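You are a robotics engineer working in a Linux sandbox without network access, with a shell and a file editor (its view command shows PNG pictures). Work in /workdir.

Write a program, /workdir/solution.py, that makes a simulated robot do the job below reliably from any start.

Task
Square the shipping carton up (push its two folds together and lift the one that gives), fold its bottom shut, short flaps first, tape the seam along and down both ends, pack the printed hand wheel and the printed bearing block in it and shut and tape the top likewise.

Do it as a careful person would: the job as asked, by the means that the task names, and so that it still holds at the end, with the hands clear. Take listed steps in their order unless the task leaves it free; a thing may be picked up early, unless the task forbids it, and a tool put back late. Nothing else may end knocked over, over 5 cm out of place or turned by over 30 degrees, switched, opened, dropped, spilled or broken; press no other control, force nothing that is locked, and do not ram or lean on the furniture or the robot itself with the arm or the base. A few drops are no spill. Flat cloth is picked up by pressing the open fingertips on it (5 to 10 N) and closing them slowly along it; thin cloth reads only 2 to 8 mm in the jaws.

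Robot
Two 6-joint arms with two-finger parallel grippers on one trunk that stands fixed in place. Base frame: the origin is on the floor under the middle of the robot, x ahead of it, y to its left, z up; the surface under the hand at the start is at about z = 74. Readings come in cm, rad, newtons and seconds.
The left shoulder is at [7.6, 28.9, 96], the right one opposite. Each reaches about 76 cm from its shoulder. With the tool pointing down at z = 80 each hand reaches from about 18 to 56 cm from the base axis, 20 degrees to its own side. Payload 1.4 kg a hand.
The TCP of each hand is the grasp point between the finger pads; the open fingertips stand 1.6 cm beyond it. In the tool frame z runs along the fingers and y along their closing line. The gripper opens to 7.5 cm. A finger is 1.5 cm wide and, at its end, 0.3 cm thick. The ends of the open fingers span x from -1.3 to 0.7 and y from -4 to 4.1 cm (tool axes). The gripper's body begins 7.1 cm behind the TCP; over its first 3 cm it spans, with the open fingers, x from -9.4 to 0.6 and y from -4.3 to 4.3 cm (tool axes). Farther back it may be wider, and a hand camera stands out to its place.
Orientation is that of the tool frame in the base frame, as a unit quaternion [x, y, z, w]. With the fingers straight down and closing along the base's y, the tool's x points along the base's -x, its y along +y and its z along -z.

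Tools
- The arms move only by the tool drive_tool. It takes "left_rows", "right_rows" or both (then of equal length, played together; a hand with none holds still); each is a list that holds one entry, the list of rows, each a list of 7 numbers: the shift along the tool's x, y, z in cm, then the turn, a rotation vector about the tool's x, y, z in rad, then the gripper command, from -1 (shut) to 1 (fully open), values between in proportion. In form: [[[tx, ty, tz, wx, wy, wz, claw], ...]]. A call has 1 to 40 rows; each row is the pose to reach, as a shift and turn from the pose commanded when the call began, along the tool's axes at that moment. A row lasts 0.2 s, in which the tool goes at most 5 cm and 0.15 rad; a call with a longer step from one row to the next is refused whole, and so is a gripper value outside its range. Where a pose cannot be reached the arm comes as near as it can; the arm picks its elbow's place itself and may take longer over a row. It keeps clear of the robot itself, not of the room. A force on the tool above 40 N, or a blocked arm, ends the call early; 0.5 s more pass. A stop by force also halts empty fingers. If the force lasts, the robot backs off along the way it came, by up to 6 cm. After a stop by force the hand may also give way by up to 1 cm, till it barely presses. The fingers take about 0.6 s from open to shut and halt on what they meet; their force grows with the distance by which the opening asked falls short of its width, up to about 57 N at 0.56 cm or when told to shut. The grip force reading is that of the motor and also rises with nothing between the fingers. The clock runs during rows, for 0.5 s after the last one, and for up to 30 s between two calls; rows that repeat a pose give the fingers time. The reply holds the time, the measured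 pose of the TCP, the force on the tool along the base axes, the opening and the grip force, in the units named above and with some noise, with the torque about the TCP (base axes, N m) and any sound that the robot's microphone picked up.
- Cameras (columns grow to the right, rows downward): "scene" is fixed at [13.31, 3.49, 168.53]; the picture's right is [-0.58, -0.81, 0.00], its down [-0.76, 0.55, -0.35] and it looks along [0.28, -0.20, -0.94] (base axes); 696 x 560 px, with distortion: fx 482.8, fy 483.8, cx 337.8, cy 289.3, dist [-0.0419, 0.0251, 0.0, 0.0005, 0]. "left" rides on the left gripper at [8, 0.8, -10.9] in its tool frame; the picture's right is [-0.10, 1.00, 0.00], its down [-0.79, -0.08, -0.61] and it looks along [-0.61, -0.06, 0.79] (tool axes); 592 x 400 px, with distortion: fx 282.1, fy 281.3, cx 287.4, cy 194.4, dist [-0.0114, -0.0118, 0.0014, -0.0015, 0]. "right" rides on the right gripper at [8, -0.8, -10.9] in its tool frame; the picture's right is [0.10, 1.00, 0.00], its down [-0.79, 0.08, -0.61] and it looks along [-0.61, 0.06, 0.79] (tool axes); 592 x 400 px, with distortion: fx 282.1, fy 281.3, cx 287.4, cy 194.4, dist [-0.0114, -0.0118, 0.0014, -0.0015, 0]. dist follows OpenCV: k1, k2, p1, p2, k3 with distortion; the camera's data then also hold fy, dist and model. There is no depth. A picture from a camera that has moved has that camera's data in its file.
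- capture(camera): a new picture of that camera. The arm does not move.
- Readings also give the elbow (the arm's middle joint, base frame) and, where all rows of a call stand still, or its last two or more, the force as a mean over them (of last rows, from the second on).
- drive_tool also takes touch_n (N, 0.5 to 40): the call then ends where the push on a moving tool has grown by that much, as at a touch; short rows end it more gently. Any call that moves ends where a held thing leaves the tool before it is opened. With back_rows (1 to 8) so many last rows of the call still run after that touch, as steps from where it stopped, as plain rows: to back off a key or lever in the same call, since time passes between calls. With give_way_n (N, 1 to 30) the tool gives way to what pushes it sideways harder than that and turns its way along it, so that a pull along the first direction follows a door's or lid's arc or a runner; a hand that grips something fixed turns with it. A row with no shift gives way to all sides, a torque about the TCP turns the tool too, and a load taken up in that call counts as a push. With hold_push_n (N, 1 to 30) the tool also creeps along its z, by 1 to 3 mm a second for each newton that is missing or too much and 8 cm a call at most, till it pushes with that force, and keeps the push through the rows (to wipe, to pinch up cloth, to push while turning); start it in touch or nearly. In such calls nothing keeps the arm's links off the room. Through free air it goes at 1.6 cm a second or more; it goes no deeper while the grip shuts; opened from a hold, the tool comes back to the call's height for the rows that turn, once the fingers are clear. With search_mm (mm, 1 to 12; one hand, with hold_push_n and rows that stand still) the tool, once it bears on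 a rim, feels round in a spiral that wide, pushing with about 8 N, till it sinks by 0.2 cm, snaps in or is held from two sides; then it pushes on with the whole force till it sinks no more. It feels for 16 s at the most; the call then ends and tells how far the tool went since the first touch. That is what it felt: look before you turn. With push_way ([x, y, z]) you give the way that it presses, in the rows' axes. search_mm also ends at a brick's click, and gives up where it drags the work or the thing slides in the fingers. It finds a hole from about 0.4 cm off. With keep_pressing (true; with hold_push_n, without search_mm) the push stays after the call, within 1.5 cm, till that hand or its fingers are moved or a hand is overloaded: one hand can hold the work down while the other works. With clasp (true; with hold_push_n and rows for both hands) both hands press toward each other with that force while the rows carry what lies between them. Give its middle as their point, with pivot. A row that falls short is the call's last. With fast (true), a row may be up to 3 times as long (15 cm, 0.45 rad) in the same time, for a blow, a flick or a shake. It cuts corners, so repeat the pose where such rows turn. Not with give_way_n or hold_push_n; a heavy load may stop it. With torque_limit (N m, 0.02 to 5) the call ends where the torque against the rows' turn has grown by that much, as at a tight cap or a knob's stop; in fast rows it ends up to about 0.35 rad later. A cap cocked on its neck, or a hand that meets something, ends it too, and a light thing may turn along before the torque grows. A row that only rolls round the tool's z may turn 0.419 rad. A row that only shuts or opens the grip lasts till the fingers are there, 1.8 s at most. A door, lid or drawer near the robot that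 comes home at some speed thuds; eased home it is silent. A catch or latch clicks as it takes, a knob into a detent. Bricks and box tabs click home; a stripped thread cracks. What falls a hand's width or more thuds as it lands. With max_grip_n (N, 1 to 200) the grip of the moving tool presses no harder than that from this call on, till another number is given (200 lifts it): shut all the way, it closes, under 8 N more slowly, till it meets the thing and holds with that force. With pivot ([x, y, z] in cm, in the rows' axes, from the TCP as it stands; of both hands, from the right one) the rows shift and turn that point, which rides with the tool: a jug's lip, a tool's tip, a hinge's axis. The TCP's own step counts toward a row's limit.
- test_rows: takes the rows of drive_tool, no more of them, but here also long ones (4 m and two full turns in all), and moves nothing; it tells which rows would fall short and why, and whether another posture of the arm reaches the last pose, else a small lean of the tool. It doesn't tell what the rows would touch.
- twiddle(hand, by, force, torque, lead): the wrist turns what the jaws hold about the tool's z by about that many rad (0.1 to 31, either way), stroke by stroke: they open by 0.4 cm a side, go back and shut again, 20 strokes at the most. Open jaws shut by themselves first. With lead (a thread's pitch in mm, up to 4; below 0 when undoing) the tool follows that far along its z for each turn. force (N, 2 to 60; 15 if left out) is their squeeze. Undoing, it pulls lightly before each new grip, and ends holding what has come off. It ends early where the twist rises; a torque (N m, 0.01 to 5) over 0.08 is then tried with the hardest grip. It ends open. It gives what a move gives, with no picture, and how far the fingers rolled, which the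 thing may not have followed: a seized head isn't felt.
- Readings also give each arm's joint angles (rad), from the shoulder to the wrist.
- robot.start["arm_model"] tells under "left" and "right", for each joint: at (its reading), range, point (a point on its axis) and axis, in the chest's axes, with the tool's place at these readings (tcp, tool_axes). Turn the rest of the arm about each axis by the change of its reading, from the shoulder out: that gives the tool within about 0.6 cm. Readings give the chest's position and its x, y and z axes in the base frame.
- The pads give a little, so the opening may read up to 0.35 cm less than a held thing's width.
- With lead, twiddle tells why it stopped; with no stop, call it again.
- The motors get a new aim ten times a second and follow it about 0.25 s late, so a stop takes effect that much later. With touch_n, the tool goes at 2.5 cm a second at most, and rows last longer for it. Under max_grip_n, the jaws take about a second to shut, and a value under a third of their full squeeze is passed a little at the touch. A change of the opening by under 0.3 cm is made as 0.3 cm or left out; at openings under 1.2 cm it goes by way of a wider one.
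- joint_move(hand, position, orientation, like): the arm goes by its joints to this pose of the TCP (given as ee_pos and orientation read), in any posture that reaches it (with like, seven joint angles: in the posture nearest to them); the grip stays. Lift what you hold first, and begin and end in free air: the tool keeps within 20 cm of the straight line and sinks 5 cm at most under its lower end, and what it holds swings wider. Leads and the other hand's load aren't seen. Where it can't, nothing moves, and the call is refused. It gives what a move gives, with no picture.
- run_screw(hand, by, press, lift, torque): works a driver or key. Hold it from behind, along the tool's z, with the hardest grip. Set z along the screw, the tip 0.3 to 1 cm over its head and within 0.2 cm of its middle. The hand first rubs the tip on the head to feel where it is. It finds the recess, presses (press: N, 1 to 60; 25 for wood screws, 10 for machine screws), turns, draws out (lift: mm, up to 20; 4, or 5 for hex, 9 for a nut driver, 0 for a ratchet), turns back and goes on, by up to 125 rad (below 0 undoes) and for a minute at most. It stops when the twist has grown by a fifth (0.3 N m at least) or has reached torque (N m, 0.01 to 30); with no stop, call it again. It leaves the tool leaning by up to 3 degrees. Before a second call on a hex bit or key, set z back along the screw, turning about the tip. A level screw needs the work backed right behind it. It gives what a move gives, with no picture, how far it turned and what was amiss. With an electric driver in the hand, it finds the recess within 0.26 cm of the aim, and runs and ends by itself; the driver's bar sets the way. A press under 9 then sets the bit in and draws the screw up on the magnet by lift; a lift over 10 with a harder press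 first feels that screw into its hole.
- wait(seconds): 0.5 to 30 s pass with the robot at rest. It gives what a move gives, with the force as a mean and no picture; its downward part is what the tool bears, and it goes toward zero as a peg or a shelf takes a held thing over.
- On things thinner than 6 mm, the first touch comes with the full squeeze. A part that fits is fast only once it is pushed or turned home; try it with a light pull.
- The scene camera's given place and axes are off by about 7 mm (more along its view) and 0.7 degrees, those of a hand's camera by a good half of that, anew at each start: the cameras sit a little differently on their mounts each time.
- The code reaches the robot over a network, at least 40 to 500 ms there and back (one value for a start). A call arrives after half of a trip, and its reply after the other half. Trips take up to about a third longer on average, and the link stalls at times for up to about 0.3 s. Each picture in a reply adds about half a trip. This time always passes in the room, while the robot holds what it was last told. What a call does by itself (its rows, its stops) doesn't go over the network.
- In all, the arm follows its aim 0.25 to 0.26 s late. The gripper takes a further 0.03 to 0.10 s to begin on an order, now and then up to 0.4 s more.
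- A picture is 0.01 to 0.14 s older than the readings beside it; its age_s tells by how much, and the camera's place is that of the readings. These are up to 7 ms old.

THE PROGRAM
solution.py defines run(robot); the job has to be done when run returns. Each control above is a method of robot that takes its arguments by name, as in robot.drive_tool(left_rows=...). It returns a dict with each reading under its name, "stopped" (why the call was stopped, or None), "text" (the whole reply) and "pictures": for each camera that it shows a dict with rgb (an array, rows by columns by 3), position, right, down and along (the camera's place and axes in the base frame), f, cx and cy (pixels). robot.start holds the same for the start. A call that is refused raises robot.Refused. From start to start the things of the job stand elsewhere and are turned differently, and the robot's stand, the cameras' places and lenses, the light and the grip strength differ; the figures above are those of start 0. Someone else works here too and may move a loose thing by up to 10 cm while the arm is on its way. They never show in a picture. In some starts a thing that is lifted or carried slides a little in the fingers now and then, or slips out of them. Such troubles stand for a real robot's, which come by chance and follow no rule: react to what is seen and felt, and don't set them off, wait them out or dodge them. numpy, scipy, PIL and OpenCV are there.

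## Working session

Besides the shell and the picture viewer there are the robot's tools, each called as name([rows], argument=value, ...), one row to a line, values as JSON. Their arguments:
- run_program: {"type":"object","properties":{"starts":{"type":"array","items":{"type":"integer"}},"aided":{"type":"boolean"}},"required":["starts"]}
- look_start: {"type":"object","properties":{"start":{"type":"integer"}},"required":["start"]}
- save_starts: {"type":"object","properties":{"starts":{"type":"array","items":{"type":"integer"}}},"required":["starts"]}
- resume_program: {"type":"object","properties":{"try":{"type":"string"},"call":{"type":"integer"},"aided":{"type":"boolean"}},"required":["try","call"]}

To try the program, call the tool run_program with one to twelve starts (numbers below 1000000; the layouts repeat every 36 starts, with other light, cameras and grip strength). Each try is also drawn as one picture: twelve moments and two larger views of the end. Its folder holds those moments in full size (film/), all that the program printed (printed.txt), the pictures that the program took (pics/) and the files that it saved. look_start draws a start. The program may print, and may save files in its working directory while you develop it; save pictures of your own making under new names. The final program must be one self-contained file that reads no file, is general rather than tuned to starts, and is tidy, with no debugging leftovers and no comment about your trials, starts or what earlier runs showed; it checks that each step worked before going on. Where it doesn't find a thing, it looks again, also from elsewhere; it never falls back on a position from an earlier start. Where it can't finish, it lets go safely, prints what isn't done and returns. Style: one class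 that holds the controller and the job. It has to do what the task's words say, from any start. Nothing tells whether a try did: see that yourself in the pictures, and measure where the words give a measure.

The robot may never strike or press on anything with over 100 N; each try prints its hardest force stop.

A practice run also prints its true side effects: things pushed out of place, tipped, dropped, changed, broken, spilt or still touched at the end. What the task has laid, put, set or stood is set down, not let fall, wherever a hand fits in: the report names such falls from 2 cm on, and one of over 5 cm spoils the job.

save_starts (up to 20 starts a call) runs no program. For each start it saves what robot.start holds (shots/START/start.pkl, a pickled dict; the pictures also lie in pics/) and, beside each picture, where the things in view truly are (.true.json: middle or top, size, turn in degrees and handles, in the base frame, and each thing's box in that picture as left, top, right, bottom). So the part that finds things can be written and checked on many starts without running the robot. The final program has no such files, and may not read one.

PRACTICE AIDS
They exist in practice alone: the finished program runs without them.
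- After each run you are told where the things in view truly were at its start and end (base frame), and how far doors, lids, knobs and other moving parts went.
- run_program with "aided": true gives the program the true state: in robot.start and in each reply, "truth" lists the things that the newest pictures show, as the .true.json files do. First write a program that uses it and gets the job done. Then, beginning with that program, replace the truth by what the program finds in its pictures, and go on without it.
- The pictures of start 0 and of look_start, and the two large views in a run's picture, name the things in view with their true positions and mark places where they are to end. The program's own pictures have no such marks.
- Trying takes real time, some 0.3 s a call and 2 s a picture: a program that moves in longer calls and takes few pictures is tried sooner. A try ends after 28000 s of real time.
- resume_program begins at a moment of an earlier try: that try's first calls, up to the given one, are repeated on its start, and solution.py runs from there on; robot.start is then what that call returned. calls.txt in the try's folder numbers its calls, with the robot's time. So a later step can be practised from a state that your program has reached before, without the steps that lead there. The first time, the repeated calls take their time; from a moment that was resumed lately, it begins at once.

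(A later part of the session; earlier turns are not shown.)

View /tmp/a.png

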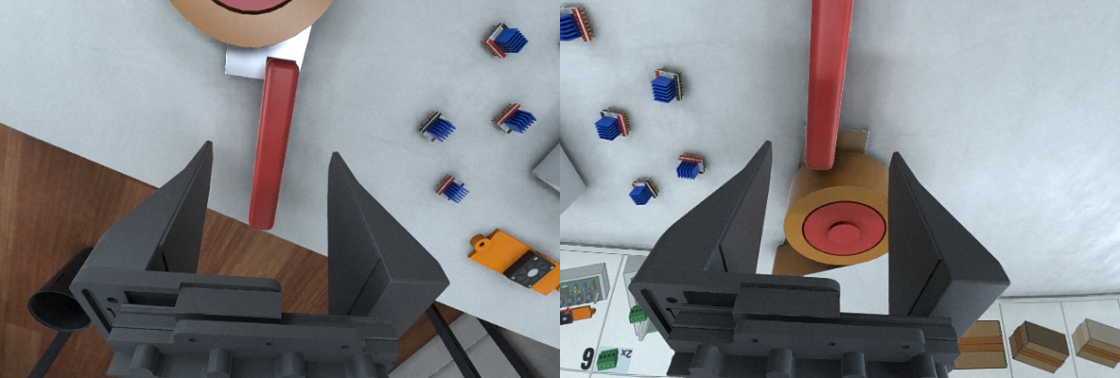

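```bash
cd /workdir; wc -l src/*.py dev/*.py; cat src/1_geo.py
```

```text
   253 src/1_geo.py
   259 src/1z_vision.py
   231 src/2_ctrl.py
   174 src/3_see.py
   536 src/4_steps.py
   320 src/5_tape.py
   260 dev/base.py
    14 dev/build.py
    14 dev/cp.py
    32 dev/data.py
   125 dev/devx.py
   162 dev/devx_old.py
    26 dev/dry.py
    92 dev/dry2.py
     8 dev/e1.py
    13 dev/e10.py
    22 dev/e11.py
    25 dev/e12.py
    23 dev/e13.py
    15 dev/e14.py
    30 dev/e15.py
    22 dev/e16.py
    33 dev/e17.py
    13 dev/e18.py
    32 dev/e19.py
    23 dev/e2.py
    27 dev/e20.py
    16 dev/e21.py
     9 dev/e2b.py
    17 dev/e2c.py
    18 dev/e2d.py
    21 dev/e3.py
    14 dev/e3b.py
    21 dev/e3c.py
    13 dev/e4.py
    22 dev/e5.py
    18 dev/e6.py
    16 dev/e7.py
    16 dev/e8.py
    15 dev/e9.py
     8 dev/ed.py
    23 dev/edges.py
     5 dev/env.py
     9 dev/film.py
    18 dev/last.py
    21 dev/lay.py
    19 dev/lg.py
    17 dev/mk.py
    11 dev/mont.py
   443 dev/old_steps_lean.py
    29 dev/s1.py
    20 dev/s2.py
    21 dev/s3.py
     9 dev/s4.py
    27 dev/tc.py
    29 dev/tc2.py
    14 dev/top.py
    20 dev/ts.py
    27 dev/x1.py
    17 dev/x2.py
  3787 total
"""Squares up a flat shipping carton, shuts and tapes its bottom, packs two printed parts and shuts and tapes the top.

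Lengths are in cm, forces in N, angles in degrees (joint angles in rad). A pose is (position, axes) in the base frame.
"""
import re
from collections import namedtuple
from itertools import product

import cv2
import numpy as np
from scipy.optimize import minimize
from scipy.spatial.transform import Rotation as Rot


def V(*numbers):
    return np.array(numbers, float)


def unit(v):
    return np.asarray(v, float) / np.linalg.norm(v, axis=-1, keepdims=True)


def sin(angle):
    return np.sin(np.radians(angle))


def cos(angle):
    return np.cos(np.radians(angle))


def wrap(angle, period=360):
    return (angle + period / 2) % period - period / 2


def heading(angle):
    return V(cos(angle), sin(angle), 0)


def azimuth(v):
    return np.degrees(np.arctan2(v[1], v[0]))


def spin(axis, rad):
    """Rotation matrices about a coordinate axis, one for each angle."""
    i, j = (axis + 1) % 3, (axis + 2) % 3
    R = np.zeros(np.shape(rad) + (3, 3))
    R[..., axis, axis] = 1
    R[..., i, i] = R[..., j, j] = np.cos(rad)
    R[..., j, i] = np.sin(rad)
    R[..., i, j] = -R[..., j, i]
    return R


def Rx(angle):
    return spin(0, np.radians(angle))


def Ry(angle):
    return spin(1, np.radians(angle))


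def Rz(angle):
    return spin(2, np.radians(angle))


def frame(z, x):
    """Axes with this z, and with an x as near to the given one as can be."""
    z = unit(z)
    x = unit(x - z * (z @ x))
    return np.column_stack([x, np.cross(z, x), z])


def leaning(toward, tilt):
    """Fingers that point down and lean toward a level direction, with the camera under them."""
    return frame(toward * sin(tilt) - Z * cos(tilt), -toward)


def between(a, b, share):
    turn = Rot.from_matrix(a[1].T @ b[1]).as_rotvec()
    return a[0] + share * (b[0] - a[0]), a[1] @ Rot.from_rotvec(share * turn).as_matrix()


def apart(a, b):
    """Distance and angle (rad) between two poses."""
    return np.linalg.norm(a[0] - b[0]), np.arccos(np.clip((np.trace(a[1].T @ b[1]) - 1) / 2, -1, 1))


def box_distance(points, box):
    centre, R, half = box
    d = np.abs((points - centre) @ R) - half
    return np.linalg.norm(np.maximum(d, 0), axis=-1) + np.minimum(d.max(-1), 0)


X, Y, Z = np.eye(3)
DOWN = leaning(X, 0)
TABLE = 74.0

# The arms. The left one is the mirror image of the right one.
HANDS = ("left", "right")
SIDE = {"left": 1.0, "right": -1.0}
OTHER = {"left": "right", "right": "left"}
SHOULDER = V(6, -30, 96)
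LOW = V(-2.583, -1.536, 0.035, -1.536, 0.035, -2.059)
HIGH = V(3.019, 2.059, 3.054, 1.536, 3.107, 2.059)
STIFFNESS = V(296, 320, 320, 8.8, 8.8, 8.8)  # N m per rad, from the command to the true joint
FLEX = 0.25  # give that the readings don't show, as a share of that which they show
TIP = V(0, 0, 1.6)
FINGER_END = V(*product((-0.4, 0.6), (-0.15, 0.15), [1.3]), *product((-2, 0.8), (-1.1, 1.1), [-1.5]))
TRUNK = (V(2, 0, 60), np.eye(3), V(15, 45, 29))
POST, POST_RADIUS = V(-6.4, 0), 5.5
# Balls (x, y, z, radius) that cover the upper arm, the forearm, the wrist, the hand and a shut finger.
BALLS = [np.array(balls, float) for balls in (
    [(0, 0, 7, 5), (0, 0, 13, 4.5), (0, 0, 19, 4.5), (0, 0, 26.4, 5.5)],
    [(4, 0, 5, 5), (10, 0, 6, 4), (15, 0, 6, 3.8), (20, 0, 6, 3.8), (24.5, 0, 6, 4.5)],
    [(3.7, 0, 3, 4.2), (7.4, 0, 0, 3.8), (7.4, 0, 6, 3.8)],
    [(-4.4, 0, -13.5, 3.4), (-4.4, 0, -10.3, 3.2), (-8.2, 0, -9, 2), (-1.5, 2.4, -7.5, 2.3), (-1.5, -2.4, -7.5, 2.3),
     (-4.5, 2.6, -7.5, 2.2), (-4.5, -2.6, -7.5, 2.2), (-7.4, 2.4, -7.2, 2.3), (-7.4, -2.4, -7.2, 2.3),
     (0.5, 0, -12.3, 1.5), (3, 0, -12.3, 1.5), (5.5, 0, -12.3, 1.5), (8.4, -0.8, -12.2, 2.2)],
    [(0, 0.2, 0.9, 0.8), (-0.4, 0.4, -0.7, 1.2), (-1.2, 0.7, -2.6, 1.7), (-1.2, 1.1, -5, 1.8), (-3.4, 1.1, -4.4, 1.8),
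     (-6.6, 1.1, -5.9, 1.8)])]
RADII = np.concatenate([balls[:, 3] for balls in BALLS + BALLS[-1:]])
CAMERA_BALL = sum(map(len, BALLS[:4])) - 1


def links(hand, q):
    """Frames of upper arm, forearm, wrist and tool for joint angles of shape (..., 6)."""
    q = np.moveaxis(np.asarray(q, float), -1, 0)
    R0 = spin(2, q[0])
    p1, R1 = SHOULDER + R0 @ V(2, 0, 0), R0 @ spin(1, q[1])
    p2, R2 = p1 + R1 @ V(0, 0, 26.4), R1 @ spin(1, q[2] - np.pi / 2)
    p3, R3 = p2 + R2 @ V(24.5, 0, 6), R2 @ spin(1, q[3])
    R4 = R3 @ spin(2, np.pi / 2 - q[4]) @ spin(0, q[5]) @ Ry(90)
    p4 = p3 + R3 @ V(7.4, 0, 0) + R4 @ V(4.4, 0, 16.63)
    mirror = V(1, -SIDE[hand], 1)
    return [(p * mirror, R * np.outer(mirror, mirror)) for p, R in ((p1, R1), (p2, R2), (p3, R3), (p4, R4))]


def forward(hand, q):
    return links(hand, q)[-1]


def inverse(hand, pose):
    """Joint angles for a pose, and the room (rad) that is left to their limits: below 0 it is out of reach."""
    mirror = V(1, -SIDE[hand], 1)
    p, R = pose[0] * mirror, pose[1] * np.outer(mirror, mirror)
    wrist = p - R @ V(4.4, 0, 16.63) - SHOULDER
    q1 = np.arctan2(wrist[1], wrist[0])
    A = spin(2, -q1) @ R
    yaw = np.arcsin(np.clip(A[1, 2], -1, 1))
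    pitch = (np.arctan2(-A[2, 2], A[0, 2]) + np.pi / 2) % (2 * np.pi) - np.pi / 2
    B = (spin(1, pitch) @ spin(2, yaw)).T @ A
    out, up = np.hypot(*wrist[:2]) - 2 - 7.4 * np.cos(pitch), wrist[2] + 7.4 * np.sin(pitch)
    upper, fore, span = 26.4, np.hypot(24.5, 6), np.hypot(out, up)
    bend = np.arccos(np.clip((span ** 2 - upper ** 2 - fore ** 2) / (2 * upper * fore), -1, 1))
    q2 = np.arctan2(out, up) - np.arctan2(fore * np.sin(bend), upper + fore * np.cos(bend))
    q3 = bend + np.arctan2(6, 24.5)
    q = V(q1, q2, q3, pitch - q2 - q3 + np.pi / 2, np.pi / 2 - yaw, np.arctan2(B[2, 1], B[1, 1]))
    return q, min((q - LOW).min(), (HIGH - q).min(), (upper + fore - span) / 10)


def pushing(hand, pose, *loads):
    """The command under which the soft arm rests at this pose and exerts the loads: (point in tool axes, force)."""
    q = inverse(hand, pose)[0]
    p, R = forward(hand, q + 1e-5 * np.vstack([np.zeros(6), np.eye(6)]))
    for point, force in loads:
        moved = p + R @ point
        q = q + (moved[1:] - moved[0]) @ force * 1e3 / STIFFNESS
    return forward(hand, q)


def touching(hand, place, R, force=(0, 0, 0), tip=TIP):
    """The command that puts the fingertips at a place, pushing with a force."""
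    pose = (place - R @ tip, R)
    return pushing(hand, pose, (tip, force)) if np.any(force) and inverse(hand, pose)[1] > -0.1 else pose


def arm_balls(hand, q, width, load=None):
    """Middles and radii of the balls that cover an arm and its load (balls in tool axes)."""
    mirror = V(1, -SIDE[hand], 1)
    finger = BALLS[4][:, :3] + V(0, width / 2, 0)
    tool = [BALLS[3][:, :3] * mirror, finger, finger * V(1, -1, 1)] + ([] if load is None else [load[:, :3]])
    local = [balls[:, :3] * mirror for balls in BALLS[:3]] + [np.vstack(tool)]
    middles = [p[..., None, :] + points @ np.swapaxes(R, -1, -2) for (p, R), points in zip(links(hand, q), local)]
    return np.concatenate(middles, -2), RADII if load is None else np.r_[RADII, load[:, 3]]


# The carton. Its axes run along the long walls, across them and from bottom to top. Shear is the angle between
# the walls; flaps are the angles (90 is shut) at the bottom and at the top, each long, short, long and short.
Carton = namedtuple("Carton", "centre axes shear flaps")
LONG, SHORT, WALL, FLAP, BOARD = 10.68, 7.68, 4.8, 7.6, 0.35
CREASE = (19, 26)  # N cm that bend a short flap and a long one
LYING = np.column_stack([Y, Z, X])
BOTTOM_UP = np.column_stack([X, -Y, -Z])


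def panels(carton):
    """Corners of the four walls and the eight flaps."""
    across = V(-cos(carton.shear), sin(carton.shear), 0)
    posts = [LONG * a * X + SHORT * b * across for a, b in ((-1, -1), (1, -1), (1, 1), (-1, 1))]
    a, b = np.array(posts), np.roll(posts, -1, 0)
    along, half = np.array([X, across, -X, -across]), (WALL - V(0, 0.4, 0, 0.4))[:, None] * Z
    quads = [[a - half, b - half, b + half, a + half]]
    for end, angles in zip((-1, 1), carton.flaps[..., None]):
        c, d = a + 0.3 * along + end * half, b - 0.3 * along + end * half
        out = FLAP * (cos(angles) * end * Z + sin(angles) * along[:, [1, 0, 2]] * V(-1, 1, 0))
        quads.append([c, d, d + out, c + out])
    return carton.centre + np.swapaxes(quads, 1, 2).reshape(12, 4, 3) @ carton.axes.T


def resting(place, axes, shear, flaps):
    """A carton that rests on the table. The flaps may be given in pairs: bottom short and long, top short and long."""
    flaps = np.array(flaps, float).reshape(2, -1)
    carton = Carton(V(place[0], place[1], 0), axes, shear, flaps if flaps.size == 8 else flaps[:, [1, 0, 1, 0]])
    return carton._replace(centre=carton.centre + Z * (TABLE + BOARD / 2 - panels(carton)[..., 2].min()))


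def standing(carton):
    return abs(carton.axes[2, 2]) > 0.5


def carton_box(carton):
    local = (panels(carton).reshape(-1, 3) - carton.centre) @ carton.axes
    low, high = local.min(0) - BOARD / 2, local.max(0) + BOARD / 2
    return carton.centre + carton.axes @ (low + high) / 2, carton.axes, (high - low) / 2


# Loose things lie at a middle and a yaw. The gun's axes run to its nose, to the left of that and up as it lies.
Thing = namedtuple("Thing", "centre yaw")
PARTS = ("block", "wheel")
SIZE = {"block": V(7.2, 2.8, 3.4), "wheel": V(5.1, 5.1, 3.0), "gun": V(30.7, 12.5, 5.8)}
GUN_BALLS = np.array([(3.6, 0.75, 0, 6), (-13, -1.85, 0, 3), (-9, -1.85, 0, 3), (-4.5, -1.85, 0, 3),
                      (10.3, -2.5, 0, 3), (13.6, -4, 1.4, 2.2), (13.6, -4, -1.4, 2.2)])
GUN_GRIP = V(-6.5, -1.85, -0.5)
GUN_HOLD = Ry(-10) @ DOWN @ Rz(180)  # the tool's axes in the gun's while taping
GUN_WEIGHT, GUN_MIDDLE = 4.3, V(1.5, 0, 0)
ROLLER, ROLLER_RADIUS = V(14.15, -5.05, 0), 1.2
REACH = LONG + 2.2  # from the carton's middle to the roller on an end wall
# The roller's outermost places (along, beside and over the seam) and the gun's pitch there.
FAR_WAY = ((7.5, -14, -3, 86), (15, 0, -3, 88), (13, 0, -5.2, 88), (13.5, 0, 3, 86), (7.6, 0, 1.2, 82))
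NEAR_WAY = ((-7.7, 0, 1.2, 48), (-14.5, 0, -1, 36), (-13, 0, -5.2, 36))
ASIDE = (0, 0.8, -0.8, 1.5, -1.5)  # where to try beside the seam if the tape doesn't take


def thing_balls(name, thing):
    balls = {"gun": GUN_BALLS, "wheel": np.array([(0, 0, -0.5, 2.8)]),
             "block": np.array([(-2, 0, -0.5, 2.1), (0, 0, 0, 2), (2, 0, -0.5, 2.1)])}[name]
    return np.column_stack([thing.centre + balls[:, :3] @ Rz(thing.yaw).T, balls[:, 3]])


class Trouble(Exception):
    """A step did not go as it should."""
```

```bash
cd /workdir; cat src/1z_vision.py
```

```text
# Pictures. The tints are logarithms, measured against the grey of the table. Open is 0 where an arm is in the way.
View = namedtuple("View", "eye axes lens dist red yellow bright open")


def ramp(x, zero, one):
    return np.clip((x - zero) / (one - zero), 0, 1)


def blurred(image, sigma):
    return cv2.GaussianBlur(np.float32(image), (0, 0), sigma)


def view_of(picture):
    r, g, b = np.moveaxis(np.log(blurred(picture["rgb"], 0.7) + 4), -1, 0)
    tints, glare = np.array([r - g, g - b, g]), picture["rgb"].max(-1) > 250
    grey = (np.abs(tints[0]) + np.abs(tints[1]) < 0.4) & (g >= np.median(g[~glare])) & ~glare
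    tints -= np.median(tints[:, grey if grey.any() else ~glare], axis=1)[:, None, None]
    return View(V(*picture["position"]), np.column_stack([picture[axis] for axis in ("right", "down", "along")]),
                V(picture["f"], picture.get("fy", picture["f"]), picture["cx"], picture["cy"]),
                picture.get("dist", np.zeros(5)), *tints, np.ones_like(g))


def depth(view, points):
    return (points - view.eye) @ view.axes[:, 2]


def project(view, points):
    x, y, z = np.moveaxis((points - view.eye) @ view.axes, -1, 0)
    x, y = x / np.maximum(z, 0.5), y / np.maximum(z, 0.5)
    (k1, k2, p1, p2, k3), r = view.dist, np.minimum(x * x + y * y, 2)
    gain = 1 + r * (k1 + r * (k2 + r * k3))
    return np.stack([x * gain + 2 * p1 * x * y + p2 * (r + 2 * x * x),
                     y * gain + 2 * p2 * x * y + p1 * (r + 2 * y * y)], -1) * view.lens[:2] + view.lens[2:]


def sample(image, pixels):
    """The image at these pixels; 0 outside it."""
    values = cv2.remap(image, np.float32(pixels).reshape(-1, pixels.shape[-2], 2), None, cv2.INTER_LINEAR)
    return values.reshape(pixels.shape[:-1] + image.shape[2:])


def cover(evidence, outlines):
    """The sum of the evidence within the convex hulls of these sets of pixels."""
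    low = np.maximum(np.min([outline.min(0) for outline in outlines], 0), 0).astype(int)
    high = np.maximum(np.max([outline.max(0) for outline in outlines], 0) + 2, 0).astype(int)
    part = evidence[low[1]:high[1], low[0]:high[0]]
    if not part.size:
        return 0.0
    mask = np.zeros((3 * part.shape[0], 3 * part.shape[1]), np.uint8)
    for outline in outlines:
        cv2.fillConvexPoly(mask, cv2.convexHull(np.int32(16 * (3 * (outline - low) + 1))), 255, shift=4)
    return float((cv2.resize(mask, part.shape[::-1], interpolation=cv2.INTER_AREA) * part).sum()) / 255


def climb(merit, start, spread, rounds=16, crowd=36):
    """The best merit near a start and its parameters, found by drawing ever nearer to the best of a crowd of guesses."""
    random, spread = np.random.default_rng(0), V(*spread)
    middle, scatter, best = np.zeros(len(spread)), np.eye(len(spread)), (merit(V(*start)), V(*start))
    weights = np.log((crowd // 4 + 1) / np.arange(1, crowd // 4 + 1))
    weights /= weights.sum()
    for _ in range(rounds):
        guesses = random.multivariate_normal(middle, scatter, crowd)
        merits = V(*[merit(start + guess * spread) for guess in guesses])
        top = guesses[np.argsort(-merits)[:len(weights)]]
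        best = max(best, (merits.max(), start + top[0] * spread), key=lambda option: option[0])
        scatter = 0.5 * scatter + 0.45 * ((top - middle).T * weights) @ (top - middle)
        middle = weights @ top
    return best


def card_colour(view):
    """From -1 to 1: how much each pixel speaks for cardboard."""
    warm, hue = view.red + view.yellow, view.red - 0.65 * view.yellow
    tan = ramp(warm - 0.12 * np.clip(view.bright, 0, 1), 0.12, 0.3)
    odd = np.maximum(np.maximum(ramp(hue, 0.07, 0.15), ramp(hue, -0.18, -0.3)), ramp(warm, 0.75, 0.9))
    return np.float32((tan * (1 - 1.5 * odd) - (1 - tan) * (0.15 + 0.85 * ramp(view.bright, -1.6, -0.8))) * view.open)


def contrast(view, sigma=1.1):
    """For each pixel, the strength of the edge there times the cosine and the sine of twice its direction."""
    dx, dy = (cv2.Sobel(np.float32(view.bright), -1, *order) / 8 for order in ((1, 0), (0, 1)))
    doubled = blurred(np.dstack([dy * dy - dx * dx, -2 * dx * dy]), sigma)
    size = np.linalg.norm(doubled, axis=-1) + 1e-9
    return np.float32(doubled * (np.sqrt(size) / (np.sqrt(size) + 0.03) / size * view.open)[..., None])


def edge_merit(view, edges, quads):
    """How well the edges of these parallelograms show, as far as they don't hide each other; in pixels."""
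    share = ((np.arange(8) + 0.5) / 8)[:, None]
    first, second = quads.reshape(-1, 1, 3), np.roll(quads, 1, 1).reshape(-1, 1, 3)
    points = first + share * (second - first)
    sides = np.stack([quads[:, 1] - quads[:, 0], quads[:, 3] - quads[:, 0]], 1)
    inverses = np.linalg.inv(np.concatenate([sides, unit(np.cross(sides[:, 0], sides[:, 1]))[:, None]], 1))
    eye, local = (view.eye - quads[:, :1]) @ inverses, (points.reshape(-1, 3) - quads[:, :1]) @ inverses
    hit = local + (eye - local) * (local[..., 2:] / (local[..., 2:] - eye[..., 2:] + 1e-9))
    hidden = ((local[..., 2] * np.sign(eye[..., 2]) < -0.08) & (np.abs(hit[..., :2] - 0.5).max(-1) < 0.49)).any(0)
    pixels = project(view, points)
    dx, dy = (pixels[:, -1] - pixels[:, 0]).T * 8 / 7
    length = np.hypot(dx, dy) + 1e-6
    shown = (sample(edges, pixels) * np.column_stack([dx * dx - dy * dy, 2 * dx * dy])[:, None]).sum(-1) / length[:, None]
    shown = np.maximum(shown, 0) - 0.15 * length[:, None] * sample(view.open, pixels)
    return shown.ravel() @ ~hidden / 8


def carton_judge(view):
    """A function that tells how well a state of the carton explains the view, in cm²."""
    colour, edges = card_colour(view), contrast(view)

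    def judge(carton):
        quads, size = panels(carton), depth(view, carton.centre) / view.lens[0]
        return size ** 2 * cover(colour, project(view, quads)) + 1.5 * size * edge_merit(view, edges, quads)
    return judge


def fit_carton(judge, guess, loose=1.0, flaps=True):
    """The merit and the state of the carton that does best before a judge, starting from a guess."""
    up = int(guess.axes[2, 2] > 0)
    free = [] if not flaps or not standing(guess) else [0, 2] if guess.flaps[up, ::2].min() > 35 else [0, 1, 2, 3]

    def state(x):
        angles = guess.flaps.copy()
        angles[up, free] += x[4:]
        return resting(guess.centre[:2] + x[:2], Rz(x[2]) @ guess.axes, np.clip(guess.shear + x[3], 2, 178), angles)

    def merit(x):
        return judge(state(x)) - np.minimum(0.015 * x[4:] ** 2, 14).sum()
    best, x = climb(merit, np.zeros(4 + len(free)), (loose, loose, 4 * loose, 6 * (guess.shear > 8), *[0] * len(free)), 12)
    if free:
        for k in 2 * list(range(len(free))):
            x = max((np.r_[x[:4 + k], angle - guess.flaps[up, free[k]], x[5 + k:]] for angle in range(-30, 121, 6)), key=merit)
        best, x = climb(merit, x, (0.3, 0.3, 1.5, 3, *[3] * len(free)), 12)
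    return best, state(x)


def tumbled(view, judge, carton):
    """The three likeliest ways in which the carton may have come to lie after a fall. Small turns are preferred."""
    places = V(*product(np.arange(-24, 25, 2), np.arange(-24, 25, 2), [0])) + carton.centre * V(1, 1, 0) + (TABLE + 8) * Z
    around = V(*product((-7, 0, 7), (-7, 0, 7), (-4, 4)))
    place = places[np.argmax(sample(card_colour(view), project(view, places[:, None] + around)).sum(1))]
    lying = [R @ spin for R in (LYING, Rx(180) @ LYING) for spin in (np.eye(3), Rz(carton.shear))]
    guesses = [resting(place[:2] + shift, Rz(yaw) @ R, carton.shear, carton.flaps)
               for R in [np.eye(3), BOTTOM_UP] + lying for yaw in range(0, 360, 20) for shift in product((-3, 0, 3), repeat=2)]
    return sorted(guesses, key=lambda guess: 15 * apart(guess, carton)[1] - judge(guess))[:3]


def blanked(view, carton):
    """The view without what the carton hides."""
    left = view.open.copy()
    for quad in project(view, panels(carton)):
        cv2.fillConvexPoly(left, np.int32(np.round(quad)), 0)
    return view._replace(open=cv2.erode(left, np.ones((3, 3))))


def misfit(view, carton):
    """The share of the carton's outline that isn't cardboard, plus the share of a rim round it that is."""
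    colour, quads = card_colour(view), project(view, panels(carton))
    grown = (quads[:, :, None] + 2 * view.lens[0] / depth(view, carton.centre) * V(*product((-1, 1), (-1, 1)))).reshape(12, -1, 2)
    tan, whole = np.maximum(colour, 0), cover(view.open, quads) + 1
    return cover(np.maximum(-colour, 0), quads) / whole + (cover(tan, grown) - cover(tan, quads)) / whole


def fingertip_shift(view, pose):
    """By how many pixels the shut fingertips lie off their place in a view, over cardboard, and how well they match."""
    p, R = pose
    scale, steps = view.lens[0] / depth(view, p), np.arange(-7, 7.01, 0.1)
    tip = project(view, p + R @ TIP)
    patch = sample(-card_colour(view), tip + scale * np.dstack(np.meshgrid(steps, steps)))
    shape = np.full((45, 45), -1, np.float32)
    cv2.fillConvexPoly(shape, cv2.convexHull(np.int32(16 * (22 + (project(view, p + FINGER_END @ R.T) - tip) / scale * 10))), 1, shift=4)
    shape *= np.hypot(*np.mgrid[-22:23, -22:23]) < 22.5
    match = cv2.matchTemplate(ramp(patch, -1, 0.3) * 2 - 1, shape, cv2.TM_CCOEFF_NORMED)
    _, quality, _, best = cv2.minMaxLoc(match)
    return scale * steps[22 + np.array(best)], quality


def hued(view, share):
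    """From -1 to 1, for a colour that each pixel has to this share. Dark pixels say little."""
    return np.float32((share - (1 - share) * (0.2 + 0.8 * ramp(view.bright, -1.6, -0.8))) * view.open)


def green(view):
    return hued(view, ramp(-view.red, 0.15, 0.35) * ramp(view.yellow, -0.1, 0.1))


def yellow(view):
    return hued(view, ramp(view.yellow - 1.5 * np.abs(view.red), 0.2, 0.45))


def red(view):
    return hued(view, ramp(view.red - np.abs(view.yellow), 0.2, 0.45))


def red_or_orange(view):
    return hued(view, ramp(2 * view.red + np.maximum(view.yellow, 0), 0.7, 1.0) * ramp(view.red, 0.2, 0.3))


def printed(view):
    """Small patches that are warmer in colour than what lies round them."""
    window = np.ones((int(view.lens[0] / 6),) * 2, np.uint8)
    return hued(view, ramp(cv2.morphologyEx(blurred(view.red + view.yellow, 2), cv2.MORPH_TOPHAT, window), 0.07, 0.15))


def brick(xs, ys, zs):
    return V(*product(xs, ys, zs))


def drum(x, y, radius, zs):
    return V(*[V(x, y, z) + radius * heading(angle) for angle in range(0, 360, 24) for z in zs])


# How things look: colours, each with the convex bodies that have it, from the table under the thing's middle.
HANDLE, LEAN = brick((-15.3, -2.3), (-3, -0.7), (1.1, 4.5)), 26.6
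LOOKS = {
    "block": [(green, [brick((-3.6, 3.6), (-1.4, 1.4), (0, 0.8)), drum(0, 1.7, 1.7, (-1.4, 1.4))[:, [0, 2, 1]]])],
    "wheel": [(yellow, [drum(0, 0, 2.5, (0, 1.8)), drum(0, 0, 0.9, (1.8, 3))])],
    "gun": [(red, [HANDLE, drum(3.6, 0.75, 3.7, (5.5,))]), (red_or_orange, [HANDLE, drum(3.6, 0.75, 5.4, (0.5, 5.4))])],
    "flat carton": [(card_colour, [brick((x, x + 12.4), (y, y + 12.2), (0.6,)) for x in (-12.4, 0) for y in (-18.3, -6.1, 6.1)])],
    "leaflet": [(printed, [brick((0,), (y - 4.2, y + 4.2), zs) @ Ry(LEAN).T
                           for y in (-15.4, -5.1, 5.1, 15.4) for zs in ((3.5, 10.5), (16, 24))])]}

YAWS = {"block": range(-90, 90, 20), "wheel": [0], "gun": range(-180, 180, 15)}


def spot(view, name, low, high, yaws):
    """Looks for a thing between two corners of the table. Gives the share of it that shows, its place and its yaw."""
    looks = [(colour(view), bodies) for colour, bodies in LOOKS[name]]
    size = np.ptp(np.vstack(looks[0][1]), axis=0).max()
    step = 0.6 + size / 30
    places = V(*product(np.arange(low[0], high[0], step), np.arange(low[1], high[1], step), [TABLE]))
    probes = [np.vstack([body.mean(0) + share * (body[::len(body) // 9 + 1] - body.mean(0)) for body in bodies for share in (0.3, 0.75)])
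              for _, bodies in looks]
    scores = [sum(sample(evidence, project(view, places[:, None] + points @ Rz(yaw).T)).mean(1)
                  for (evidence, _), points in zip(looks, probes)) for yaw in yaws]
    turn, place = np.unravel_index(np.argmax(scores), np.shape(scores))

    def merit(x, looks=looks):
        return sum(cover(evidence, [project(view, V(x[0], x[1], TABLE) + body @ Rz(x[2]).T) for body in bodies])
                   for evidence, bodies in looks)
    best, x = climb(merit, V(*places[place, :2], yaws[turn]), (step, step, np.ptp(yaws[:2]) / 2), 12, 24)
    whole = sum(cv2.contourArea(cv2.convexHull(np.float32(project(view, V(x[0], x[1], TABLE) + body @ Rz(x[2]).T))))
                for _, bodies in looks for body in bodies)
    framed = merit(x, [(np.ones_like(view.open), bodies) for _, bodies in looks])
    return best / max(framed, 0.4 * whole, 30), V(x[0], x[1], TABLE), x[2]


def table_edges(view):
    """The near edge's x and the left edge's y, where the grey top gives way to the floor."""
    warm = view.red + view.yellow
    top = ramp(np.abs(warm), 0.25, 0.15) * ramp(view.bright, -1.1, -0.7)
    floor = np.maximum(ramp(view.red - 0.5 * view.yellow, 0.1, 0.18) * ramp(view.yellow, 0.05, 0.15), ramp(view.bright, -0.9, -1.3))
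    xs, ys = np.arange(12, 60, 0.25), np.arange(-70, 45, 0.25)
    pixels = project(view, V(*product(xs, ys, [TABLE])).reshape(len(xs), -1, 3))
    top, floor = (sample(np.float32(image * view.open), pixels) for image in (top, floor))
    near = (floor[:-6] * top[6:]).sum(1) + (floor[:-6] * top[3:-3]).sum(1)
    edge = xs[np.argmax(near * (xs[:-6] < 42)) + 2]
    left = ((floor[:, 6:] * top[:, :-6]).T + (floor[:, 6:] * top[:, 3:-3]).T) @ (xs > edge)
    return edge, ys[np.argmax(left * (ys[:-6] > 0)) + 4]
```

```bash
cd /workdir; cat src/2_ctrl.py
```

```text
class Job:
    def __init__(self, robot):
        self.robot, self.now = robot, robot.start
        self.aim = {hand: self.reading(hand) for hand in HANDS}
        self.width = {hand: 7.5 for hand in HANDS}
        self.load = {hand: None for hand in HANDS}  # balls that cover what a hand holds
        self.put_down = {}  # for each hand that holds a thing, how to be rid of it
        self.random = np.random.default_rng(0)
        self.heard, self.trouble = "", "none"
        self.eye, self.lens_error = V(*robot.start["pictures"]["scene"]["position"]), np.zeros(4)
        self.edge, self.side = 20.0, 30.0  # the table's near and left edges
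        self.leaflet = Thing(V(57, 8, TABLE), 0)  # the middle of its foot
        self.carton, self.seen = None, None  # as it should lie, and as it was last seen
        self.things, self.gun_home, self.stands = {}, None, {}
        self.packed, self.taped = set(), 0
        self.crease_height = 0.8  # of the flat carton's fold, for the fingertips
        self.trim, self.offset = np.zeros(3), np.zeros(3)  # of the roller: command against reading, reading against truth

    # ---------------------------------------------------------------- controller

    def reading(self, hand):
        return V(*self.now[hand + "_ee_pos"]), Rot.from_quat(self.now[hand + "_orientation"]).as_matrix()

    def joints(self, hand):
        """Joint angles, with the give that the motors don't read."""
        read, told = inverse(hand, self.reading(hand))[0], inverse(hand, self.aim[hand])[0]
        return read + FLEX * np.clip(read - told, -0.3, 0.3)

    def pose(self, hand):
        return forward(hand, self.joints(hand))

    def tip(self, hand):
        p, R = self.pose(hand)
        return p + R @ TIP

    def play(self, rows, **options):
        """Drives the hands through rows of (pose, opening)."""
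        if any(inverse(hand, pose)[1] < -0.12 for hand in rows for pose, _ in rows[hand]):
            raise Trouble("a pose is out of reach")
        self.heard = ""
        for first in range(0, max(map(len, rows.values())), 40):
            batch = {hand: rows[hand][first:first + 40] for hand in rows}
            call = {}
            for hand in batch:
                p0, R0 = self.aim[hand]
                call[hand + "_rows"] = [[
                    [*map(float, R0.T @ (p - p0)), *map(float, Rot.from_matrix(R0.T @ R).as_rotvec()),
                     float(np.clip(width / 3.75 - 1, -1, 1))] for (p, R), width in batch[hand]]]
            self.now = self.robot.drive_tool(**call, **options)
            self.heard += "".join(line for line in self.now["text"].split("\n") if "heard" in line)
            missed = [float(cm) + 10 * float(rad) for cm, rad in re.findall(r"short by (\S+) cm and (\S+) rad", self.now["text"])]
            blocked = max(missed, default=0) > 3 or "would meet" in self.now["text"]
            cut_short = self.now["stopped"] or blocked and "a pose was out of reach"
            for hand in batch:
                self.aim[hand] = self.reading(hand) if cut_short else batch[hand][-1][0]
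                self.width[hand] = batch[hand][-1][1]
            loosed = re.search(r"row (\d+) \((\w+) hand\): the held thing left", cut_short or "")
            if loosed and self.load[loosed[2]] is None and self.width[loosed[2]] > 1:
                done = first + int(loosed[1]) - 1
                self.follow({hand: [(*row[done][0], row[done][1])] for hand, row in rows.items()}, hold=0)
                return self.play({hand: row[done:] for hand, row in rows.items()}, **options)
            if cut_short:
                raise Trouble(cut_short)

    def follow(self, ways, speed=2.0, turn=0.11, hold=1, **options):
        """Moves the hands in step along straight lines. A way is a list of poses, each with an opening or without."""
        last = {hand: (*self.aim[hand], self.width[hand]) for hand in ways}
        rows = {hand: [] for hand in ways}
        for stops in zip(*ways.values()):
            goal = {hand: (*stop, last[hand][2])[:3] for hand, stop in zip(ways, stops)}
            count = max(1, *[int(np.ceil(max(apart(last[hand], goal[hand]) / V(speed, turn)))) for hand in ways])
            for hand, share in product(ways, np.arange(1, count + 1) / count):
                width = last[hand][2] + share * (goal[hand][2] - last[hand][2])
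                rows[hand].append((between(last[hand], goal[hand], share), width))
            last = goal
        self.play({hand: row + row[-1:] * hold for hand, row in rows.items()}, **options)

    def touch(self, hand, goal, lead=1.0):
        """Moves a hand toward a goal in short steps. Tells whether it met something after the lead, in which the
        joints' friction builds up."""
        start = self.aim[hand]
        way, length = unit(goal[0] - start[0]), np.linalg.norm(goal[0] - start[0])
        free = None
        for gone in np.arange(lead, length + 0.2, 0.35):
            self.follow({hand: [between(start, goal, gone / length)]}, speed=0.5, hold=2)
            push = -V(*self.now[hand + "_wrist_force"]) @ way
            free = min(push, 4) if free is None else free
            if push > max(free, 0) + 3.2:
                return True
        return False

    def shifted(self, hand, shift):
        return self.aim[hand][0] + shift, self.aim[hand][1]

    def grip(self, width, *hands, force=200):
        self.play({hand: [(self.aim[hand], width)] * 5 for hand in hands}, max_grip_n=force)
        return min(self.now[hand + "_width"] for hand in hands)

    def wait(self, seconds):
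        self.now = self.robot.wait(seconds=seconds)

    # ---------------------------------------------------------------- free moves

    def foot(self, y):
        """How far out the table is free in front of the leaflet."""
        x, middle, _ = self.leaflet.centre
        return x - 1 - sin(self.leaflet.yaw) * np.clip(y - middle, -21, 21)

    def clearance(self, hand, q, width=None, without=(), other=None):
        """Room between an arm at these joint angles and everything else; other is the other arm's joint angles."""
        middles, radii = arm_balls(hand, q, self.width[hand] if width is None else width, self.load[hand])
        x, y, z = np.moveaxis(middles, -1, 0)
        room = [np.where(x > self.edge - radii, z - TABLE, 99),
                np.max([(self.foot(y) - x) * cos(LEAN) + (z - TABLE) * sin(LEAN), z - 101, y - self.leaflet.centre[1] - 22], 0),
                np.where(np.arange(len(radii)) < 4, 99, box_distance(middles, TRUNK)),
                np.linalg.norm(middles[..., :2] - POST, axis=-1) - POST_RADIUS]
        if self.carton and "carton" not in without:
            room.append(box_distance(middles, carton_box(self.carton)))
        balls = [thing_balls(name, thing) for name, thing in self.things.items() if name not in without]
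        for ball in balls:
            room.append((np.linalg.norm(middles[..., None, :] - ball[:, :3], axis=-1) - ball[:, 3]).min(-1))
        if "arm" not in without:
            second = OTHER[hand]
            there, sizes = arm_balls(second, self.joints(second) if other is None else other, self.width[second],
                                     self.load[second])
            room.append((np.linalg.norm(middles[..., None, :] - there[..., None, :, :], axis=-1) - sizes).min(-1) - 1)
        body = np.linalg.norm(middles[..., None, 12:, :] - middles[..., :6, None, :], axis=-1) - radii[:6, None]
        stretch = (middles[..., 10, 0] - 6) * np.cos(q[..., 0]) - (SIDE[hand] * middles[..., 10, 1] - 30) * np.sin(q[..., 0])
        return np.min([(np.min(room, 0) - radii).min(-1), (body - radii[12:]).min((-1, -2)) + 1.5, stretch - 8], 0)

    def route(self, hand, start, goal, other):
        """Joint angles from start to goal, closely spaced: a straight line, bowed so that it keeps clear of everything."""
        ends = self.clearance(hand, np.array([start, goal]), other=other) - 0.2

        def path(bows, step):
            share = np.linspace(0, 1, int(np.abs(goal - start).max() / step) + 8)[:, None]
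            return start + share * (goal - start) + np.sin(np.pi * share * V(1, 2)) @ np.reshape(bows, (-1, 2, 6))

        def lack(q, margin, growth):
            need = np.min([room + growth * np.abs(q - end).max(-1) for room, end in zip(ends, (start, goal))], 0)
            beyond = np.maximum(LOW + 0.01 - q, q - HIGH + 0.01).max(-1)
            return np.maximum(np.minimum(need, margin) - self.clearance(hand, q, other=other), 0) + 30 * np.maximum(beyond, 0)

        def cost(bows):
            q = path(bows, 0.12)
            middles = arm_balls(hand, q, self.width[hand], self.load[hand])[0][..., 12:, :]
            length = np.linalg.norm(np.diff(middles, axis=1), axis=-1).sum(1).mean(-1)
            return length + 0.5 * middles[..., -1, 2].max(1) + 8 * (lack(q, 3, 15) ** 2).sum(1)

        def slope(bows):
            costs = cost(bows + np.vstack([np.zeros(12), 0.005 * np.eye(12)]))
            return costs[0], (costs[1:] - costs[0]) / 0.005
        if lack(path(np.zeros(12), 0.04), 3, 15).max() < 0.3:
            return path(np.zeros(12), 0.04)[0]
        for spread, margin in ((0, 2), (0.2, 2), (0.35, 1.2), (0.5, 1.2), (0.35, 0.3), (0.7, 0.3), (0.7, 0)):
            tries = self.random.normal(0, spread, (60 if spread else 1, 12)) * np.repeat((1, 0.4), 6)
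            bows = minimize(slope, tries[np.argmin(cost(tries))], jac=True, method="L-BFGS-B", options={"maxfun": 25}).x
            if lack(path(bows, 0.04), margin, 3 * margin).max() < 0.3:
                return np.clip(path(bows, 0.04)[0], LOW, HIGH)
        raise Trouble("there is no free way for the " + hand + " arm")

    def travel(self, goals, speed=4.0):
        """Takes the hands through free air to their goals: poses, each with an opening or without."""
        if any(inverse(hand, goal)[1] < 0 for hand, goal in goals.items()):
            raise Trouble("a pose is out of reach")
        at = {hand: np.clip(inverse(hand, self.aim[hand])[0], LOW + 0.01, HIGH - 0.01) for hand in HANDS}
        ends = {hand: inverse(hand, goal)[0] for hand, goal in goals.items()}
        order = sorted(goals, key=lambda hand: -min(3, self.clearance(hand, ends[hand], other=at[OTHER[hand]])))
        rows, steps = {}, {}
        for hand in order:
            q = self.route(hand, at[hand], ends[hand], at[OTHER[hand]])
            at[hand] = ends[hand]
            poses = list(zip(*forward(hand, q)))
            effort = np.cumsum([0] + [max(apart(a, b) / V(speed, speed / 32)) + 1e-9 for a, b in zip(poses, poses[1:])])
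            marks = np.linspace(0, effort[-1], int(effort[-1]) + 2)[1:]
            steps[hand] = np.column_stack([np.interp(marks, effort, joint) for joint in q.T])
        count = max(map(len, steps.values()))
        padded = {hand: np.vstack([q] + [q[-1:]] * (count - len(q))) for hand, q in steps.items()}
        together = len(goals) == 2 and self.clearance("left", padded["left"], other=padded["right"]).min() >= min(
            2, self.clearance("left", padded["left"][[0, -1]], other=padded["right"][[0, -1]]).min() - 0.3)
        for hand in order:
            rows[hand] = [(pose, self.width[hand]) for pose in zip(*forward(hand, (padded if together else steps)[hand]))]
            rows[hand] += [(rows[hand][-1][0], (*goals[hand], self.width[hand])[2])]
        for group in [order] if together else [[hand] for hand in order]:
            self.play({hand: rows[hand] for hand in group})

    def ease(self, hand, poses, width=None, without=("carton", "arm")):
        """How well an arm gets to these poses: at 1 it has room to spare, under 0 it can't."""
        solved = [inverse(hand, pose) for pose in poses]
        reach = min(room for _, room in solved) / 0.15
        if reach < 0:
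            return reach - 1
        return min(reach, (self.clearance(hand, np.array([q for q, _ in solved]), width, without).min() + 0.8) / 0.8, 1)

    def best_pair(self, options, width):
        """Of several ways for each hand, the two that the arms can best go at the same time."""
        rated = [[(self.ease(hand, way, width), way, arm_balls(hand, [inverse(hand, pose)[0] for pose in way], width)[0][:, :16])
                  for way in options[hand]] for hand in HANDS]

        def merit(pair):
            (ease, _, left), (other_ease, _, right) = pair
            room = (np.linalg.norm(left[:, :, None] - right[:, None], axis=-1) - RADII[:16, None] - RADII[:16]).min()
            return 2 * min(ease, other_ease, room / 2 - 0.5) + 0.1 * (ease + other_ease)
        return {hand: way for hand, (_, way, _) in zip(HANDS, max(product(*rated), key=merit))}

    def give_room(self, hand):
        """Takes the other arm out of this one's way."""
        other = OTHER[hand]
        if SIDE[other] * self.aim[other][0][1] < 35:
            self.travel({other: (V(30, 48 * SIDE[other], 97), Rz(35 * SIDE[other]) @ DOWN)})

    def withdraw(self, hand):
        """Draws a hand straight back from what it touches. Fingers leave the way they point, or upward."""
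        p, R = self.reading(hand)
        self.aim[hand] = p, R
        if self.clearance(hand, self.joints(hand), without=("arm",)) > 1.5:
            return
        if self.load[hand] is None and self.now[hand + "_grasp_force"] > 5 and self.now[hand + "_width"] > 0.1:
            self.grip(4, hand)
        ways = [unit(up * Z - R[:, 2]) for up in (0, 0.5, 1, 3)]
        if self.load[hand] is not None and len(self.load[hand]) > 1:
            ways = [Z] + [unit(heading(angle) + up * Z) for angle in range(0, 360, 45) for up in (0.2, 1)]
        options = []
        for way, length in product(ways, (4, 8, 12, 17)):
            solved = [inverse(hand, (p + share * length * way, R)) for share in (0.3, 0.6, 1)]
            if min(reach for _, reach in solved) > 0:
                room = np.minimum(self.clearance(hand, np.array([q for q, _ in solved])), 2)
                options.append((room @ (0.1, 0.1, 1) - length / 30, (p + length * way, R)))
        if options:
            self.follow({hand: [max(options, key=lambda option: option[0])[1]]}, speed=1.2)
```

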